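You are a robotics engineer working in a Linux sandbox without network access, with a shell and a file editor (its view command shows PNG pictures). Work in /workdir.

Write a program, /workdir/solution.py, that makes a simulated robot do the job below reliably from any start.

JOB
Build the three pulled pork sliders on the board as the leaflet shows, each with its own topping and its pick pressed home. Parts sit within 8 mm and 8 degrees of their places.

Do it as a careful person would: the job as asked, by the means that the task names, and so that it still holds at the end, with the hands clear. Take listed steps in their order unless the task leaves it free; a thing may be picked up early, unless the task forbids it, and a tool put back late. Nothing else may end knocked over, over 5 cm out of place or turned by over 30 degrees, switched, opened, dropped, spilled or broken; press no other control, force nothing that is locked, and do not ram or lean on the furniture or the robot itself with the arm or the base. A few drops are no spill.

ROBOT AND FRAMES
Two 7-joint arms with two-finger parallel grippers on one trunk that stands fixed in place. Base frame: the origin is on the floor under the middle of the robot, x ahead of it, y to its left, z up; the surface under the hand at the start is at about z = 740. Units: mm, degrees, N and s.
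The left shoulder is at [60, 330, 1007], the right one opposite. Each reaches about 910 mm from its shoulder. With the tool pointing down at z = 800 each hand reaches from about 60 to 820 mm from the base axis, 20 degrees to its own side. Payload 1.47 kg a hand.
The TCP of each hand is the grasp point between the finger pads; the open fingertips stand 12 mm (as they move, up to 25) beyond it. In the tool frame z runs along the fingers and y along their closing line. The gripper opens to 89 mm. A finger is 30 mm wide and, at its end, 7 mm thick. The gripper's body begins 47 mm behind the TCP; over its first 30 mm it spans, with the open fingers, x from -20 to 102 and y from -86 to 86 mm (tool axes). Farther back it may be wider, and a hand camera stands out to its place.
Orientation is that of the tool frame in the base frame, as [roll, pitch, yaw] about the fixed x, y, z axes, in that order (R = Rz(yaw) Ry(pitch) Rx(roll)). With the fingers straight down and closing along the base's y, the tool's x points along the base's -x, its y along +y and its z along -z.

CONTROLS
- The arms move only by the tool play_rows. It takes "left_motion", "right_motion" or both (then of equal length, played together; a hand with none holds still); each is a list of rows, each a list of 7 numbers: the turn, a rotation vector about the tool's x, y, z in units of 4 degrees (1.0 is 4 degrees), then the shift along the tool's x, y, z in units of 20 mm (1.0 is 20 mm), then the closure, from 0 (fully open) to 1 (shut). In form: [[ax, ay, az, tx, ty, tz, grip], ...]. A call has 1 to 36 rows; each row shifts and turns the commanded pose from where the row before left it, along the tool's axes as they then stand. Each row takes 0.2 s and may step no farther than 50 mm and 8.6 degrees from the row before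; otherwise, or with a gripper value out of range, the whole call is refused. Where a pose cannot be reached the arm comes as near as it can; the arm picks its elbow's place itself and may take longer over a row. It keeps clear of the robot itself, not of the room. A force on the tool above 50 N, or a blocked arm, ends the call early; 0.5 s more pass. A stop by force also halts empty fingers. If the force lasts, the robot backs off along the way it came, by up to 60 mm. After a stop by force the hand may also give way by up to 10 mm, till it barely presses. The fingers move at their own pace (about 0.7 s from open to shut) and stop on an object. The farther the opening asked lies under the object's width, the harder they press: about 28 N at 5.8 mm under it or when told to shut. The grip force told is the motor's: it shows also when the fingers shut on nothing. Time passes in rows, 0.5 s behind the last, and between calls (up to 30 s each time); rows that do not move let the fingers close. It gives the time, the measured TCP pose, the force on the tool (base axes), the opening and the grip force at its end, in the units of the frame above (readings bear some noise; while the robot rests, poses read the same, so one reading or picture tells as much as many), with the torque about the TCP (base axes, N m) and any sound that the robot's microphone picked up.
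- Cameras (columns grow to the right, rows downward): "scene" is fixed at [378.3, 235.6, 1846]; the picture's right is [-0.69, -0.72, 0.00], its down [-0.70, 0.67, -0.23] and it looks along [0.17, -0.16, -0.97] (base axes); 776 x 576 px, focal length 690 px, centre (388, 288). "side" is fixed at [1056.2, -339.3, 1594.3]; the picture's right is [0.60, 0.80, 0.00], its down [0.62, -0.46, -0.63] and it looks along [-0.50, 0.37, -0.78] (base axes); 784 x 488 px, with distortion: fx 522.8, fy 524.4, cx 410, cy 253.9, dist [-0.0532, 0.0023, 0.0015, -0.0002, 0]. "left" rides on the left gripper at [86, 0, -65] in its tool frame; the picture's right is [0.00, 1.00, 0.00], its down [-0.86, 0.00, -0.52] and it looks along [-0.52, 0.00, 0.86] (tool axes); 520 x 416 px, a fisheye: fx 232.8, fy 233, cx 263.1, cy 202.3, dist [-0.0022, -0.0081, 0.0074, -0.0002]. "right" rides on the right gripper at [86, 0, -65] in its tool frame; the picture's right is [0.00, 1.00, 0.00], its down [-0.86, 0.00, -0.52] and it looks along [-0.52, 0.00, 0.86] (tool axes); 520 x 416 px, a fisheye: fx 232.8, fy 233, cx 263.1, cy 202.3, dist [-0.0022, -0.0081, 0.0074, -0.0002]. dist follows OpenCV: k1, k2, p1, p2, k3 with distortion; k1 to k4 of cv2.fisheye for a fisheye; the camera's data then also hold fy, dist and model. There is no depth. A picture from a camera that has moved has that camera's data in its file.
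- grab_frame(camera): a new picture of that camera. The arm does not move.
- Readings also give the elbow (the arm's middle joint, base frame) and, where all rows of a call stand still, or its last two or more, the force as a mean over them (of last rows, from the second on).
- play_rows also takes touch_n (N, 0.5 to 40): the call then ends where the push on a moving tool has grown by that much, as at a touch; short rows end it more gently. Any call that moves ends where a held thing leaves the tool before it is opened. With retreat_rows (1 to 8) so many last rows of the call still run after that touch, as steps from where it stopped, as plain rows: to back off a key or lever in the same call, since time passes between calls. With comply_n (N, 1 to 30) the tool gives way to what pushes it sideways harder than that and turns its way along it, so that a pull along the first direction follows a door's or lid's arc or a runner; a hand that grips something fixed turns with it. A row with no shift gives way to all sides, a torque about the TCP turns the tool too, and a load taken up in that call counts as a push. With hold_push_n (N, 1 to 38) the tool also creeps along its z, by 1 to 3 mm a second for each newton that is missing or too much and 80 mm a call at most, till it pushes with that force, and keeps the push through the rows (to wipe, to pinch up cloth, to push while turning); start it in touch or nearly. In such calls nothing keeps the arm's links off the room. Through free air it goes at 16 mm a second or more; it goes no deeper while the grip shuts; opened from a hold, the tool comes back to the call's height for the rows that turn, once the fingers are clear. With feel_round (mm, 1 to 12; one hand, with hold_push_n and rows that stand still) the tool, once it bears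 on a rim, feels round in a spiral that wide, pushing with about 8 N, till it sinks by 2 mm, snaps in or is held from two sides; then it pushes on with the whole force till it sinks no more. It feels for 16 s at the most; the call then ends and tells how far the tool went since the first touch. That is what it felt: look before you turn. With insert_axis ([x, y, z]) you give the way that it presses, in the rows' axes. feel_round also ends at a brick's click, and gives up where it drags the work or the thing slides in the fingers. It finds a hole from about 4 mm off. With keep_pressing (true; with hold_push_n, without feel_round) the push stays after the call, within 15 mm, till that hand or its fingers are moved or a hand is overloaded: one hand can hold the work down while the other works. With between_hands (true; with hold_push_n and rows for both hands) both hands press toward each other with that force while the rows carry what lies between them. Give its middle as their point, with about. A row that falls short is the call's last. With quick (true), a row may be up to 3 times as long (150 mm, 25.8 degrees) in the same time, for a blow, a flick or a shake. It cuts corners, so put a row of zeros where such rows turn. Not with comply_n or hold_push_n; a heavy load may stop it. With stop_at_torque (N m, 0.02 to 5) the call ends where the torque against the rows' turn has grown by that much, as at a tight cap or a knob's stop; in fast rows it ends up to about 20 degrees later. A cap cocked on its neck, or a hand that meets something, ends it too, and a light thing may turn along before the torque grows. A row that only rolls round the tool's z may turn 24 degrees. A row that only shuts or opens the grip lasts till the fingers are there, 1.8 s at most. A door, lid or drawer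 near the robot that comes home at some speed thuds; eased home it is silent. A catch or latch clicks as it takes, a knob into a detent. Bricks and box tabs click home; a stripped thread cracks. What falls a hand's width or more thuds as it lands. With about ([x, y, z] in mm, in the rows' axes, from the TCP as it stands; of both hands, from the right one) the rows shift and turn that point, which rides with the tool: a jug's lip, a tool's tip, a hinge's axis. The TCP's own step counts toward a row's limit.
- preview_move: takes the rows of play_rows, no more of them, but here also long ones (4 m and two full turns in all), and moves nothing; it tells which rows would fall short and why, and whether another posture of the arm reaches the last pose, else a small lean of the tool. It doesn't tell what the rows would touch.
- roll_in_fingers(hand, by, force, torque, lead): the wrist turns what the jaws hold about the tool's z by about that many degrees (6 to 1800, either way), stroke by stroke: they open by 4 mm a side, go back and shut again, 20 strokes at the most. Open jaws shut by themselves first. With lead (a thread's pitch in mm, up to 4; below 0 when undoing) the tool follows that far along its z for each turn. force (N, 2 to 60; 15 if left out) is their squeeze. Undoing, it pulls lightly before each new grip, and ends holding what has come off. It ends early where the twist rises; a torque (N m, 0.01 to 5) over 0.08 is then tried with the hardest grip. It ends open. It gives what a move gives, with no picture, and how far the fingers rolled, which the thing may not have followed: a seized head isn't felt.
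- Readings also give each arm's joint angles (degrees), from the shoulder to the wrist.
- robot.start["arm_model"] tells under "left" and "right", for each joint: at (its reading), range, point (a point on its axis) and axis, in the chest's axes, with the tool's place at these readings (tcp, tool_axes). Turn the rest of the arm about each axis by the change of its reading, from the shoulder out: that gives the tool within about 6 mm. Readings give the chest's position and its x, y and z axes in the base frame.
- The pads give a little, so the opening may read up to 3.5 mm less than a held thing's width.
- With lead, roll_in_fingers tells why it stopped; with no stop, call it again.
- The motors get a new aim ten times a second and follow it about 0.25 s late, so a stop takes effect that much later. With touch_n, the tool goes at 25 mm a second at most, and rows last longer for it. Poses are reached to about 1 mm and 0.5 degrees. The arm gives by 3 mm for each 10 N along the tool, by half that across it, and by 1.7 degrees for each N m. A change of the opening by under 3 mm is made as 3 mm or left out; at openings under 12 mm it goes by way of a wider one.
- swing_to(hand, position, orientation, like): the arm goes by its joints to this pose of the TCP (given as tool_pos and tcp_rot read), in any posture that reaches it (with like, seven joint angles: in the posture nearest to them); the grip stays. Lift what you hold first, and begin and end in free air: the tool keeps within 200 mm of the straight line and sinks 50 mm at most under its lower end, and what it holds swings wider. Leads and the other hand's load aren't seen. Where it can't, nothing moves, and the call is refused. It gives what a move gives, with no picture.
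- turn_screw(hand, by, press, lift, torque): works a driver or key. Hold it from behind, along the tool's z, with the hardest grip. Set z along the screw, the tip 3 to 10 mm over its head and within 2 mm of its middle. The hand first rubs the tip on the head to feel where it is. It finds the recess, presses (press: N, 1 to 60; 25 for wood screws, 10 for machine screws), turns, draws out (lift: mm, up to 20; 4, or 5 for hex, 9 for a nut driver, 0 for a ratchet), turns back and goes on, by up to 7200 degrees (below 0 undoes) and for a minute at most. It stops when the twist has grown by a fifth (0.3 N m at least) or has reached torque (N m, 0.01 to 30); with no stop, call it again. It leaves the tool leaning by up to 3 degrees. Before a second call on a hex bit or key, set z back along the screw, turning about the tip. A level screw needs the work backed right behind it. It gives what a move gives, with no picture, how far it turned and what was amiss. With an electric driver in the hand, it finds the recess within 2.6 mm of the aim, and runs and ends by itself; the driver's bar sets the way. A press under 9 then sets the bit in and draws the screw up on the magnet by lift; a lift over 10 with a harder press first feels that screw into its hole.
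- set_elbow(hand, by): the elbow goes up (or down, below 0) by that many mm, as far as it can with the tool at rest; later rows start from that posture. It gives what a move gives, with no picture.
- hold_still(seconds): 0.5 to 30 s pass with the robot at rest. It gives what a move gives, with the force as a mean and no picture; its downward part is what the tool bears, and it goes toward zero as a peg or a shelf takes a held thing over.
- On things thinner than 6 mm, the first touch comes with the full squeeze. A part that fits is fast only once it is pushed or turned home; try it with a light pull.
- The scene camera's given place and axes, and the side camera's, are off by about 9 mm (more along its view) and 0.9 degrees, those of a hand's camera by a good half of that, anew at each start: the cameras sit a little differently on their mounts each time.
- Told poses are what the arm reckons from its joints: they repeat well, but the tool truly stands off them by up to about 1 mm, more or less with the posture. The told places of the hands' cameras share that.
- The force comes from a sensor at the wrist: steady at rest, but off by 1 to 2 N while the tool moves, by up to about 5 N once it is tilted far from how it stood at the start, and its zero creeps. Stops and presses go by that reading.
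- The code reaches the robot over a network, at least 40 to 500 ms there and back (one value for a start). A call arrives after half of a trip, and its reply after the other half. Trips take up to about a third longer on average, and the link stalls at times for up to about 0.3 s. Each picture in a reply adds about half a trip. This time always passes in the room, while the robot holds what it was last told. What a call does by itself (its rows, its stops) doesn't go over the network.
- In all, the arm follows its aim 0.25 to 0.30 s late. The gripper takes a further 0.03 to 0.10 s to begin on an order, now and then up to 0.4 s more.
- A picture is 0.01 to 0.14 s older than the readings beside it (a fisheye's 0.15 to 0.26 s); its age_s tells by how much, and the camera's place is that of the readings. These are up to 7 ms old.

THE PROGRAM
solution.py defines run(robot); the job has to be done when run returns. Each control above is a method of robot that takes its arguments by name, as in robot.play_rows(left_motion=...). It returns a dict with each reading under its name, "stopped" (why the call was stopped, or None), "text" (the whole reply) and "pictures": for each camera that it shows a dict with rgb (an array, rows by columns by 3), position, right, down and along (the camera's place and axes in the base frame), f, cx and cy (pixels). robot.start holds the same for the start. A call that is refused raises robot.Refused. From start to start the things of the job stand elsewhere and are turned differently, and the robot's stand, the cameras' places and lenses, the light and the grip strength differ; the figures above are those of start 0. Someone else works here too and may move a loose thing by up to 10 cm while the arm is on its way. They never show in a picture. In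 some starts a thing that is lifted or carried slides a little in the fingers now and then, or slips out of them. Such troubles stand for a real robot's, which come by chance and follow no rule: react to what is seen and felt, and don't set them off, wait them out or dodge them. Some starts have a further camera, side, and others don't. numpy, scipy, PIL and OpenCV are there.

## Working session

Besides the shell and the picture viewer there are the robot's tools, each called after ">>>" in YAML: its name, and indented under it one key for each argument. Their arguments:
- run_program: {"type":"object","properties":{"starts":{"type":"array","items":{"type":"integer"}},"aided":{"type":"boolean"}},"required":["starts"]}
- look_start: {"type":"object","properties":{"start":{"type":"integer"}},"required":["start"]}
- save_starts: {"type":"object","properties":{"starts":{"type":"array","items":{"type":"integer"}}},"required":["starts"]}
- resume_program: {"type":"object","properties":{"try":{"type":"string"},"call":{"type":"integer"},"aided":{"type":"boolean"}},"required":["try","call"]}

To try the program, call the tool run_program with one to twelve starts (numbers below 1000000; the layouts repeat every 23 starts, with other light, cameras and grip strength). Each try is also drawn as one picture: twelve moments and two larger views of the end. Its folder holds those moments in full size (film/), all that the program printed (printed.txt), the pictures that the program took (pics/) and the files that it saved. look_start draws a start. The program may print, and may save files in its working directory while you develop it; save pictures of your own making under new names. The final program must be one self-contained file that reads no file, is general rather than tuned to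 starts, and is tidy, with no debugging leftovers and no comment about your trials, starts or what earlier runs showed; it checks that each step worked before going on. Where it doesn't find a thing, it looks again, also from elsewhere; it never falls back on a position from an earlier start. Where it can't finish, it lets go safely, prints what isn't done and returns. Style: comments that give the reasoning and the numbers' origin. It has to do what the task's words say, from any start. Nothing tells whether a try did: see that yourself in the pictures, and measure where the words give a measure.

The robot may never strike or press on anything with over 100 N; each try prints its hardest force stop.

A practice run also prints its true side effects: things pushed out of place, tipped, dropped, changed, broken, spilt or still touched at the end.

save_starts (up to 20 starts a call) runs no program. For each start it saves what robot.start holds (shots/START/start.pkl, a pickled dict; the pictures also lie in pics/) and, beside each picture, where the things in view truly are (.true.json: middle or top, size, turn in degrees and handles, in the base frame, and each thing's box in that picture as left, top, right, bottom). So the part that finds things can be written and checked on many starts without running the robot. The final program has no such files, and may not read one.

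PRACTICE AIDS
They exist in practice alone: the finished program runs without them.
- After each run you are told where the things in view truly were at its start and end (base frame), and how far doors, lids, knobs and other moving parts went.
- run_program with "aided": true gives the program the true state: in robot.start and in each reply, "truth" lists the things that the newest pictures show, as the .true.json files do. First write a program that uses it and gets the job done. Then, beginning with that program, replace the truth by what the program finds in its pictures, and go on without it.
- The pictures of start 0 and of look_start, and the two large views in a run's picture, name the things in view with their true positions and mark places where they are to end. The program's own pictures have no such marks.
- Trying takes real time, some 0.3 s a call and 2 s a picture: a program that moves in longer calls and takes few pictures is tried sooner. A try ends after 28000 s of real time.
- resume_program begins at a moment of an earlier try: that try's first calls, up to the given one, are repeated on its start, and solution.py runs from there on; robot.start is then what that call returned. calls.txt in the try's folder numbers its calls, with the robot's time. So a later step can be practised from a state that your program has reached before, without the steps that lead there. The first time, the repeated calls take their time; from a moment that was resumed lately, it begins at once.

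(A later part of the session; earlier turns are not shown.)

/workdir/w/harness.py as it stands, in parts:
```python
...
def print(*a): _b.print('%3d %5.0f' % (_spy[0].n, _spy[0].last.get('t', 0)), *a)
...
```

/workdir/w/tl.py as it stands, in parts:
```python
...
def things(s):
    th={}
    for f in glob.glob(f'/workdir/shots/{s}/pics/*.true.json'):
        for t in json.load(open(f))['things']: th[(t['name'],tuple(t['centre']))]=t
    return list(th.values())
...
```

```bash
cd /workdir; grep -v '^\.$' runs/011_start0/printed.txt | cut -c1-170 | head -150; echo; grep -v '^\.$' runs/011_start4/printed.txt | cut -c1-170 | head -90; ls runs/011_start0 runs/011_start0/film
```

```text
 39    66   found bun bottom [622.8 358.9 747. ] miss 0.1 swell -0.0 support 0.98
 42    70    >> stopped in row 1 (left hand): the held thing left the tool; the commanded pose is now the measured one
 42    70 trying again: the bun bottom did not get to its place
 49    78   found bun bottom [600.9 440.4 746.5] miss 0.2 swell 0.0 support 1.00
 53    86    ~ held bun bottom [476.0, 206.0, 791.0] tilt 0 pic 17
 53    86   held [ 1.7 -0.5  1. ] swell -2.2 support 0.58 49.2 4.1
 60    94    ~ AT bun bottom [533.0, 189.0, 766.0] tilt 0 pic 18
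 60    94   placed bun bottom [-0.2 -0.6  0. ] swell -0.4 support 1.00
 65   100   found bun bottom [621.1 357.5 744. ] miss 0.2 swell -0.1 support 1.00
 69   108    ~ held bun bottom [450.0, 133.0, 791.0] tilt 0 pic 21
 69   108   held [ 1.3 -0.3  0.7] swell -1.9 support 0.77 51.6 1.7
 76   117    ~ AT bun bottom [504.0, 106.0, 766.0] tilt 0 pic 22
 76   117   placed bun bottom [0.5 0.3 0. ] swell -0.5 support 1.00
 81   123   found bun bottom [579.  522.9 747.3] miss 0.5 swell -0.1 support 1.00
 83   128    >> stopped in row 1 (left hand): the held thing left the tool; the commanded pose is now the measured one
 86   135    ~ held bun bottom [426.0, 58.0, 792.0] tilt 1 pic 25
 86   135   held [1.5 0.7 0.9] swell -2.2 support 0.79 51.6 2.0
 95   149    ~ AT bun bottom [475.0, 22.0, 766.0] tilt 0 pic 26
 95   149   placed bun bottom [-0.1 -0.2  0. ] swell -0.7 support 1.00
101   159   found pulled pork [ 725.9 -111.2  740.3] miss 0.2 swell -0.1 support 0.98
105   168    ~ held pulled pork portion [493.0, 145.0, 793.0] tilt 1 pic 29
105   168   held [ 0.9 -2.   0.5] swell 0.2 support 0.60 52.4 2.7
112   176    ~ AT pulled pork portion [532.0, 186.0, 783.0] tilt 0 pic 30
112   176   placed pulled pork [ 0.1 -2.9  0. ] swell -0.3 support 0.71
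117   182   found pulled pork [ 732.2 -195.5  741.9] miss 0.1 swell -0.4 support 0.96
121   191    ~ held pulled pork portion [460.0, 64.0, 794.0] tilt 0 pic 33
121   191   held [-1.   1.  -0.6] swell -1.8 support 0.62 52.4 3.6
128   199    ~ AT pulled pork portion [504.0, 106.0, 783.0] tilt 0 pic 34
128   199   placed pulled pork [-2.3  1.7  0. ] swell 2.3 support 0.69
133   206   found pulled pork [ 739.  -279.3  741. ] miss 0.4 swell -0.2 support 1.00
137   215    ~ held pulled pork portion [427.0, -17.0, 795.0] tilt 1 pic 37
137   215   held [ 1.5 -1.5  0.9] swell -0.7 support 0.85 52.8 2.6
144   223    ~ AT pulled pork portion [473.0, 21.0, 783.0] tilt 0 pic 38
144   223   placed pulled pork [-2.7  0.1  0. ] swell 1.5 support 0.62
149   229   found coleslaw [ 566.3 -243.5  741.5] miss 0.3 swell 0.0 support 1.00
153   238    ~ held coleslaw portion [490.0, 142.0, 808.0] tilt 1 pic 41
153   238   held [ 0.7 -0.6  0.4] swell -0.4 support 0.85 47.2 4.6
160   246    ~ AT coleslaw portion [534.0, 187.0, 797.0] tilt 0 pic 42
160   246   placed coleslaw [ 0.4 -2.   0. ] swell 0.2 support 1.00
165   254   found pickle [ 586.  -318.9  746.5] miss 0.6 swell -0.5 support 1.00
169   262    ~ held pickle slice [461.0, 64.0, 811.0] tilt 1 pic 45
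169   262   held [ 2.5 -0.7  1.5] swell 0.3 support 0.67 42.4 1.8
176   270    ~ AT pickle slice [504.0, 104.0, 797.0] tilt 0 pic 46
176   270   placed pickle [-0.5 -0.4  0. ] swell 0.7 support 1.00
181   276   found onion [ 547.4 -168.2  741.5] miss 0.5 swell 0.4 support 1.00
183   281    >> stopped in row 1 (right hand): the held thing left the tool; the commanded pose is now the measured one
186   285    ~ held onion slice [427.0, -18.0, 809.0] tilt 0 pic 49
186   285   held [ 0.6 -0.5  0.3] swell -0.5 support 0.92 48.0 2.3
193   293    ~ AT onion slice [475.0, 22.0, 797.0] tilt 0 pic 50
193   293   placed onion [-0.2 -0.1  0. ] swell -0.3 support 0.98
199   303   found bun top [713.  382.8 743.7] miss 0.2 swell -0.1 support 1.00
203   312    ~ held bun top [473.0, 205.0, 826.0] tilt 0 pic 53
203   312   held [2.4 1.6 1.4] swell -2.5 support 0.83 50.0 2.1
210   320    ~ AT bun top [531.0, 190.0, 815.0] tilt 0 pic 54
210   320   placed bun top [-2.6  0.9  0. ] swell -0.1 support 1.00
215   326   found bun top [691.6 464.8 747.1] miss 0.1 swell -0.0 support 1.00
219   336    ~ held bun top [448.0, 134.0, 854.0] tilt 0 pic 57
219   336   held [1.9 0.2 1.1] swell -2.0 support 0.75 51.6 2.4
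226   345    ~ AT bun top [503.0, 106.0, 815.0] tilt 0 pic 58
226   345   placed bun top [-1.5 -1.2  0. ] swell -0.2 support 0.88
231   351   found bun top [669.4 546.5 747.7] miss 0.1 swell -0.0 support 1.00
235   363    ~ held bun top [427.0, 60.0, 854.0] tilt 0 pic 61
235   363   held [2.4 0.1 1.4] swell -2.3 support 0.81 51.6 2.0
242   371    ~ AT bun top [473.0, 23.0, 815.0] tilt 0 pic 62
242   371   placed bun top [-2.9  0.1  0. ] swell -0.1 support 1.00
247   377   found yellow pick [680.9 136.3 747.7] miss 0.3 swell 0.1 support 1.00
252   386    ~ held yellow pick [501.0, 198.0, 870.0] tilt 1 pic 65
255   392   poke [531.3 191.  829. ] 0 0 [-0.3 -0.2  8.1] [ 0.2 -0.8 -0.2]
265   405    >> heard: snap
265   405   pressed snap [-0.6  0.   8.2] -0.6 [-1.8  0.7 21.9]
270   411    ~ AT bun top [534.0, 190.0, 815.0] tilt 0 pic 66
270   411    ~ AT yellow pick [534.0, 190.0, 838.0] tilt 0 pic 66
275   416   found green pick [656.4  99.5 747.6] miss 0.3 swell -0.3 support 1.00
280   425    ~ held green pick [474.0, 121.0, 871.0] tilt 0 pic 69
283   431   poke [503.9 106.1 829. ] 0 0 [0.6 0.8 7.8] [ 0.2 -0.8 -0.7]
296   448    >> heard: snap
296   448   pressed snap [-0.8  0.3 11.3] -0.6 [-2.3  1.5 22.9]
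301   454    ~ AT bun top [506.0, 104.0, 814.0] tilt 0 pic 70
301   454    ~ AT green pick [506.0, 104.0, 837.0] tilt 0 pic 70
306   459   found purple pick [706.4 175.1 747.8] miss 0.6 swell 0.0 support 1.00
311   468    ~ held purple pick [448.0, 42.0, 871.0] tilt 1 pic 73
314   475   poke [473.9  24.3 829. ] 0 0 [-0.   0.2  8. ] [-0.3 -0.6 -0.3]
324   488    >> heard: snap
324   488   pressed snap [-0.5  0.2  8. ] -0.4 [-0.7  1.1 22. ]
329   493    ~ AT purple pick [474.0, 23.0, 838.0] tilt 0 pic 74
330   497 mounts [[-3.52, 4.61, 1.69, 0.62, 0.46, 0.45], [-6.54, 3.05, -1.45, -0.16, -0.13, -0.49]]

 42    77   found bun bottom [544.2 259.7 743.2] miss 0.3 swell 0.0 support 1.00
 46    85    ~ held bun bottom [645.0, 113.0, 790.0] tilt 1 pic 15
 46    85   held [-0.2 -0.6 -0.1] swell -2.1 support 0.81 51.9 1.8
 53    95    ~ AT bun bottom [701.0, 90.0, 766.0] tilt 0 pic 16
 53    95   placed bun bottom [-0.2  0.2  0. ] swell -0.5 support 1.00
 58   102   found bun bottom [547.3 344.3 744.5] miss 0.1 swell -0.1 support 1.00
 62   111    ~ held bun bottom [560.0, 99.0, 790.0] tilt 1 pic 19
 62   111   held [0.6 0.  0.3] swell -1.9 support 0.83 51.9 1.3
 69   121    ~ AT bun bottom [613.0, 72.0, 766.0] tilt 0 pic 20
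 69   121   placed bun bottom [-1.4 -0.5  0. ] swell -0.2 support 1.00
 74   128   found bun bottom [550.1 429.2 744.2] miss 0.3 swell -0.3 support 0.94
 78   137    ~ held bun bottom [475.0, 87.0, 791.0] tilt 0 pic 23
 78   137   held [1.  0.1 0.6] swell -1.8 support 0.98 51.9 1.8
 85   147    ~ AT bun bottom [527.0, 55.0, 766.0] tilt 0 pic 24
 85   147   placed bun bottom [-1.1  0.3  0. ] swell -0.5 support 1.00
 91   159   found pulled pork [ 712.8 -147.   741.4] miss 0.0 swell 0.2 support 0.94
 95   167    ~ held pulled pork portion [645.0, 56.0, 794.0] tilt 1 pic 27
 95   167   held [-1.5  1.  -0.9] swell -2.0 support 0.73 52.8 4.0
102   177    ~ AT pulled pork portion [703.0, 91.0, 783.0] tilt 0 pic 28
102   177   placed pulled pork [1.4 1.8 0. ] swell 0.6 support 0.73
107   184   found pulled pork [ 735.3 -229.   742.1] miss 0.2 swell 0.1 support 0.94
111   194    ~ held pulled pork portion [564.0, 36.0, 794.0] tilt 0 pic 31
111   194   held [-1.3  0.4 -0.7] swell -1.9 support 0.67 52.8 2.3
118   203    ~ AT pulled pork portion [616.0, 73.0, 783.0] tilt 0 pic 32
118   203   placed pulled pork [1.1 2.  0. ] swell 0.5 support 0.79
123   211   found pulled pork [ 757.5 -311.4  741.7] miss 0.2 swell 0.1 support 0.92
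127   221    ~ held pulled pork portion [482.0, 16.0, 796.0] tilt 0 pic 35
127   221 trying again: the board is not seen
131   229    ~ AT pulled pork portion [480.0, 17.0, 767.0] tilt 0 pic 36
136   239   found pulled pork [479.8  18.  757.2] miss 0.7 swell 2.6 support 0.79
142   249   found pulled pork [479.7  17.9 757.6] miss 0.9 swell 2.7 support 0.83
148   259   found pulled pork [480.   17.8 759.4] miss 1.0 swell 2.6 support 0.79
156   271   found pulled pork [479.6  17.8 757. ] miss 0.7 swell 2.7 support 0.83
162   280   found pulled pork [479.5  17.5 756.7] miss 0.7 swell 2.6 support 0.83
168   289   found pulled pork [479.6  17.5 757.2] miss 0.7 swell 2.7 support 0.81
181   313   found pulled pork [479.3  17.4 754.8] miss 0.6 swell 2.8 support 0.77
187   323   found pulled pork [479.5  17.6 755.6] miss 0.8 swell 2.7 support 0.81
193   332   found pulled pork [479.5  17.5 755.9] miss 0.7 swell 2.8 support 0.83
201   345   found pulled pork [479.7  17.7 758. ] miss 0.7 swell 2.6 support 0.77
207   355   found pulled pork [479.5  17.7 756.6] miss 0.7 swell 2.7 support 0.81
213   364   found pulled pork [479.2  17.4 757.1] miss 0.7 swell 2.5 support 0.75
226   390   found pulled pork [479.6  17.8 757.9] miss 0.8 swell 2.6 support 0.79
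232   399   found pulled pork [479.6  17.6 756.2] miss 0.6 swell 2.7 support 0.79
238   408   found pulled pork [479.4  17.5 756.6] miss 0.7 swell 2.6 support 0.75
248   426   found pulled pork [479.4  17.3 757.2] miss 0.8 swell 2.5 support 0.75
256   439   found pulled pork [479.4  17.8 756.4] miss 0.6 swell 2.6 support 0.83
262   448   found pulled pork [479.5  17.4 756.3] miss 0.6 swell 2.5 support 0.83
275   470   found pulled pork [482.6  17.8 760. ] miss 0.0 swell 2.0 support 0.73
281   478   found pulled pork [482.8  18.  757.2] miss 0.2 swell 2.3 support 0.73
287   485   found pulled pork [483.1  17.8 762.5] miss 0.3 swell 1.9 support 0.62
287   485 trying again: no pulled pork is found
296   502   found pulled pork [479.7  17.8 758.1] miss 0.7 swell 2.6 support 0.77
302   512   found pulled pork [479.4  17.5 756.5] miss 0.7 swell 2.7 support 0.77
308   522   found pulled pork [479.1  17.7 756.3] miss 0.7 swell 2.7 support 0.83
316   533   found pulled pork [479.2  17.2 756.4] miss 0.5 swell 2.6 support 0.77
324   546   found pulled pork [479.6  17.5 756. ] miss 0.8 swell 2.7 support 0.81
330   555   found pulled pork [479.6  17.9 757. ] miss 0.5 swell 2.8 support 0.81
343   580   found pulled pork [479.3  17.7 755.3] miss 0.6 swell 2.6 support 0.83
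349   589   found pulled pork [479.5  17.5 756.2] miss 0.8 swell 2.6 support 0.79
355   598   found pulled pork [479.6  17.5 755.1] miss 0.8 swell 2.8 support 0.79
363   612   found pulled pork [479.4  17.6 756.9] miss 0.6 swell 2.6 support 0.81
369   621   found pulled pork [479.3  17.8 756.4] miss 0.7 swell 2.6 support 0.81
375   630   found pulled pork [479.5  17.4 757. ] miss 0.5 swell 2.7 support 0.79
385   648   found pulled pork [479.9  18.  758.9] miss 0.8 swell 2.6 support 0.79
391   658   found pulled pork [479.6  17.4 756.5] miss 0.8 swell 2.5 support 0.79
397   667   found pulled pork [479.6  17.7 756.2] miss 0.7 swell 2.6 support 0.81
411   692   found pulled pork [479.7  17.6 757.8] miss 0.8 swell 2.6 support 0.85
417   701   found pulled pork [479.7  17.8 756.9] miss 0.6 swell 2.6 support 0.83
423   711   found pulled pork [479.5  17.8 756.9] miss 0.6 swell 2.8 support 0.83
430   722 trying again: no pulled pork is found
438   736   found pulled pork [479.8  17.9 758.2] miss 0.8 swell 2.7 support 0.77
444   745   found pulled pork [479.6  17.6 757. ] miss 0.8 swell 2.6 support 0.77
450   754   found pulled pork [479.7  17.7 757. ] miss 0.6 swell 2.8 support 0.77
458   767   found pulled pork [479.7  17.6 758.3] miss 0.7 swell 2.4 support 0.79
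464   776   found pulled pork [479.4  17.4 755.2] miss 0.6 swell 2.7 support 0.79
470   786   found pulled pork [479.4  17.5 756.9] miss 0.6 swell 2.7 support 0.77
480   806   found pulled pork [479.1  17.6 755.5] miss 0.8 swell 2.8 support 0.75
488   819   found pulled pork [479.3  17.6 755.3] miss 0.8 swell 2.7 support 0.81
494   828   found pulled pork [479.6  17.7 756.6] miss 0.8 swell 2.8 support 0.79
502   841   found pulled pork [479.5  17.7 756.2] miss 0.6 swell 2.6 support 0.79
508   850   found pulled pork [479.5  17.7 755.9] miss 0.5 swell 2.8 support 0.85
514   859   found pulled pork [479.6  17.7 756.4] miss 0.7 swell 2.6 support 0.83
526   882   found pulled pork [479.1  17.3 756.1] miss 0.8 swell 2.6 support 0.83
534   895   found pulled pork [479.4  18.  756.6] miss 0.4 swell 2.7 support 0.79
540   904   found pulled pork [479.5  17.8 756.6] miss 0.5 swell 2.7 support 0.85
550   922   found pulled pork [479.6  17.6 757. ] miss 0.6 swell 2.6 support 0.79
558   934   found pulled pork [479.6  17.7 756.4] miss 0.6 swell 2.6 support 0.79
564   944   found pulled pork [479.4  17.6 757. ] miss 0.5 swell 2.6 support 0.81
579   967   found pulled pork [483.1  18.  762. ] miss 0.4 swell 2.0 support 0.58
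585   974   found pulled pork [482.7  18.  763.4] miss 0.4 swell 1.6 support 0.71
runs/011_start0:
calls.txt
data.pkl
film
film.png
pics
printed.txt
solution.py

runs/011_start0/film:
00_0s.png
01_24s.png
02_51s.png
03_75s.png
04_98s.png
05_123s.png
06_172s.png
07_217s.png
08_270s.png
09_336s.png
10_415s.png
11_497s.png
```

View /workdir/start0/pics/000_scene.png

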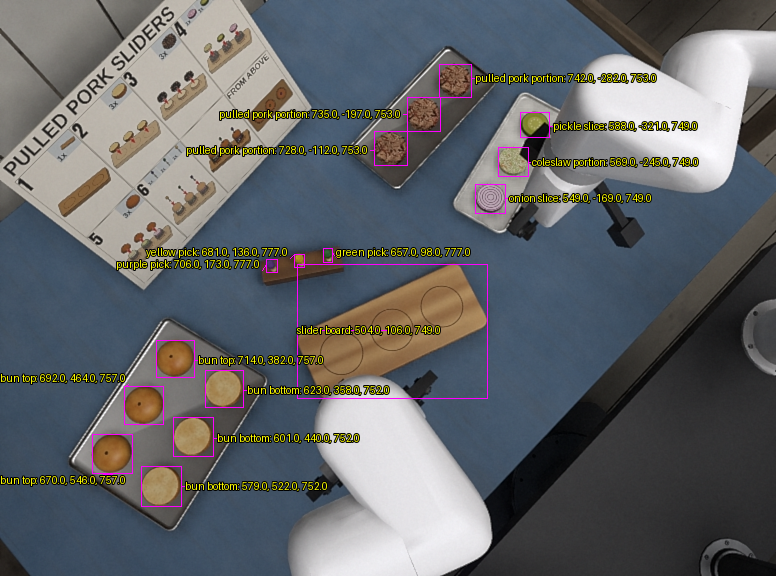

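```bash
cd /workdir; grep -n "BOARD_5\|BOARD_HALF" w/solB.py w/sol.py; cat > w/t6.py <<'E'
import sys; sys.path.insert(0,'/workdir/w')
from tl import *
S=np.array([[60,330],[60,-330]])
for s in range(23):
    T=things(s); b=[t for t in T if 'board' in t['name']][0]
    if s==0: print(b); print(set(t['name'] for t in T))
    yaw=b.get('turn',b.get('yaw')); u=np.array([np.cos(np.radians(yaw)),np.sin(np.radians(yaw))])
    sites=[np.array(b['centre'][:2])+k*88*u for k in (-1,0,1)]
    worst=[]
    for t in T:
        if t is b or not any(k in t['name'] for k in ('bun ','pork p','slice','slaw',' pick')): continue
        for q in sites:
            worst.append((min(max(np.linalg.norm(q-h),np.linalg.norm(t['centre'][:2]-h)) for h in S),t['name']))
    print(s,b['centre'],yaw,'worst %.0f %s'%max(worst),'site reach',np.array([[np.linalg.norm(q-h) for q in sites] for h in S]).round().tolist())
E
python3 w/t6.py
```

```text
w/solB.py:13:BOARD_HALF = np.array([145.0, 58.0])
w/solB.py:138:        beyond = (np.abs(offsets @ unit(np.array([yaw, yaw + 90])).T) - BOARD_5).max(-1)
w/solB.py:151:        for turn, (out, length) in zip(range(0, 360, 90), [BOARD_HALF, BOARD_HALF[::-1]] * 2):
w/sol.py:13:BOARD_HALF = np.array([145.0, 58.0])
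w/sol.py:138:        beyond = (np.abs(offsets @ unit(np.array([yaw, yaw + 90])).T) - BOARD_HALF).max(-1)
w/sol.py:151:        for turn, (out, length) in zip(range(0, 360, 90), [BOARD_HALF, BOARD_HALF[::-1]] * 2):
{'name': 'slider board', 'centre': [504.0, 106.0, 749.0], 'size': [290.0, 116.0, 18.0], 'yaw': -109.0, 'tilt': 0, 'foot_top_z': [740.0, 758.0], 'box': [129, 127, 276, 224]}
{'slider board', 'purple pick', 'pulled pork portion', 'coleslaw portion', 'bun bottom', 'onion slice', 'pickle slice', 'yellow pick', 'green pick', 'bun top'}
0 [504.0, 106.0, 749.0] -109.0 worst 703 pulled pork portion site reach [[493.0, 497.0, 517.0], [702.0, 622.0, 545.0]]
1 [443.0, 39.0, 749.0] 40.0 worst 716 green pick site reach [[469.0, 481.0, 508.0], [444.0, 532.0, 620.0]]
2 [661.0, 105.0, 749.0] -84.0 worst 789 pulled pork portion site reach [[608.0, 642.0, 686.0], [789.0, 742.0, 702.0]]
3 [521.0, -33.0, 749.0] -31.0 worst 783 yellow pick site reach [[500.0, 587.0, 674.0], [516.0, 548.0, 593.0]]
4 [615.0, 73.0, 749.0] -169.0 worst 811 yellow pick site reach [[685.0, 612.0, 543.0], [767.0, 686.0, 607.0]]
5 [584.0, -6.0, 749.0] -54.0 worst 789 purple pick site reach [[541.0, 622.0, 705.0], [616.0, 616.0, 629.0]]
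6 [572.0, -55.0, 749.0] 151.0 worst 776 purple pick site reach [[728.0, 641.0, 554.0], [633.0, 581.0, 539.0]]
7 [537.0, 4.0, 749.0] -133.0 worst 742 green pick site reach [[597.0, 578.0, 571.0], [669.0, 582.0, 497.0]]
8 [505.0, 75.0, 749.0] 31.0 worst 753 purple pick site reach [[476.0, 513.0, 561.0], [516.0, 602.0, 688.0]]
9 [656.0, 12.0, 749.0] -93.0 worst 772 purple pick site reach [[643.0, 676.0, 717.0], [739.0, 687.0, 644.0]]
10 [558.0, 47.0, 749.0] 56.0 worst 787 yellow pick site reach [[573.0, 573.0, 586.0], [542.0, 625.0, 708.0]]
11 [542.0, 42.0, 749.0] -150.0 worst 740 green pick site reach [[609.0, 561.0, 524.0], [696.0, 609.0, 522.0]]
12 [559.0, 111.0, 749.0] -156.0 worst 775 yellow pick site reach [[608.0, 545.0, 490.0], [750.0, 666.0, 583.0]]
13 [517.0, 80.0, 749.0] -162.0 worst 782 green pick site reach [[585.0, 521.0, 465.0], [695.0, 614.0, 535.0]]
14 [539.0, 40.0, 749.0] 20.0 worst 768 green pick site reach [[509.0, 560.0, 619.0], [522.0, 605.0, 690.0]]
15 [498.0, 22.0, 749.0] 37.0 worst 738 green pick site reach [[515.0, 535.0, 569.0], [474.0, 562.0, 650.0]]
16 [525.0, 123.0, 749.0] -162.0 worst 745 purple pick site reach [[577.0, 509.0, 447.0], [729.0, 649.0, 572.0]]
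17 [519.0, 100.0, 749.0] 68.0 worst 747 pulled pork portion site reach [[528.0, 513.0, 514.0], [550.0, 629.0, 710.0]]
18 [555.0, 63.0, 749.0] -148.0 worst 764 green pick site reach [[611.0, 562.0, 524.0], [720.0, 632.0, 545.0]]
19 [585.0, 60.0, 749.0] 125.0 worst 776 yellow pick site reach [[669.0, 590.0, 514.0], [657.0, 654.0, 662.0]]
20 [516.0, 60.0, 749.0] 21.0 worst 738 green pick site reach [[480.0, 530.0, 589.0], [518.0, 600.0, 684.0]]
21 [499.0, 119.0, 749.0] -23.0 worst 777 green pick site reach [[399.0, 487.0, 575.0], [602.0, 628.0, 665.0]]
22 [472.0, -18.0, 749.0] 179.0 worst 698 green pick site reach [[610.0, 539.0, 474.0], [589.0, 517.0, 451.0]]
```

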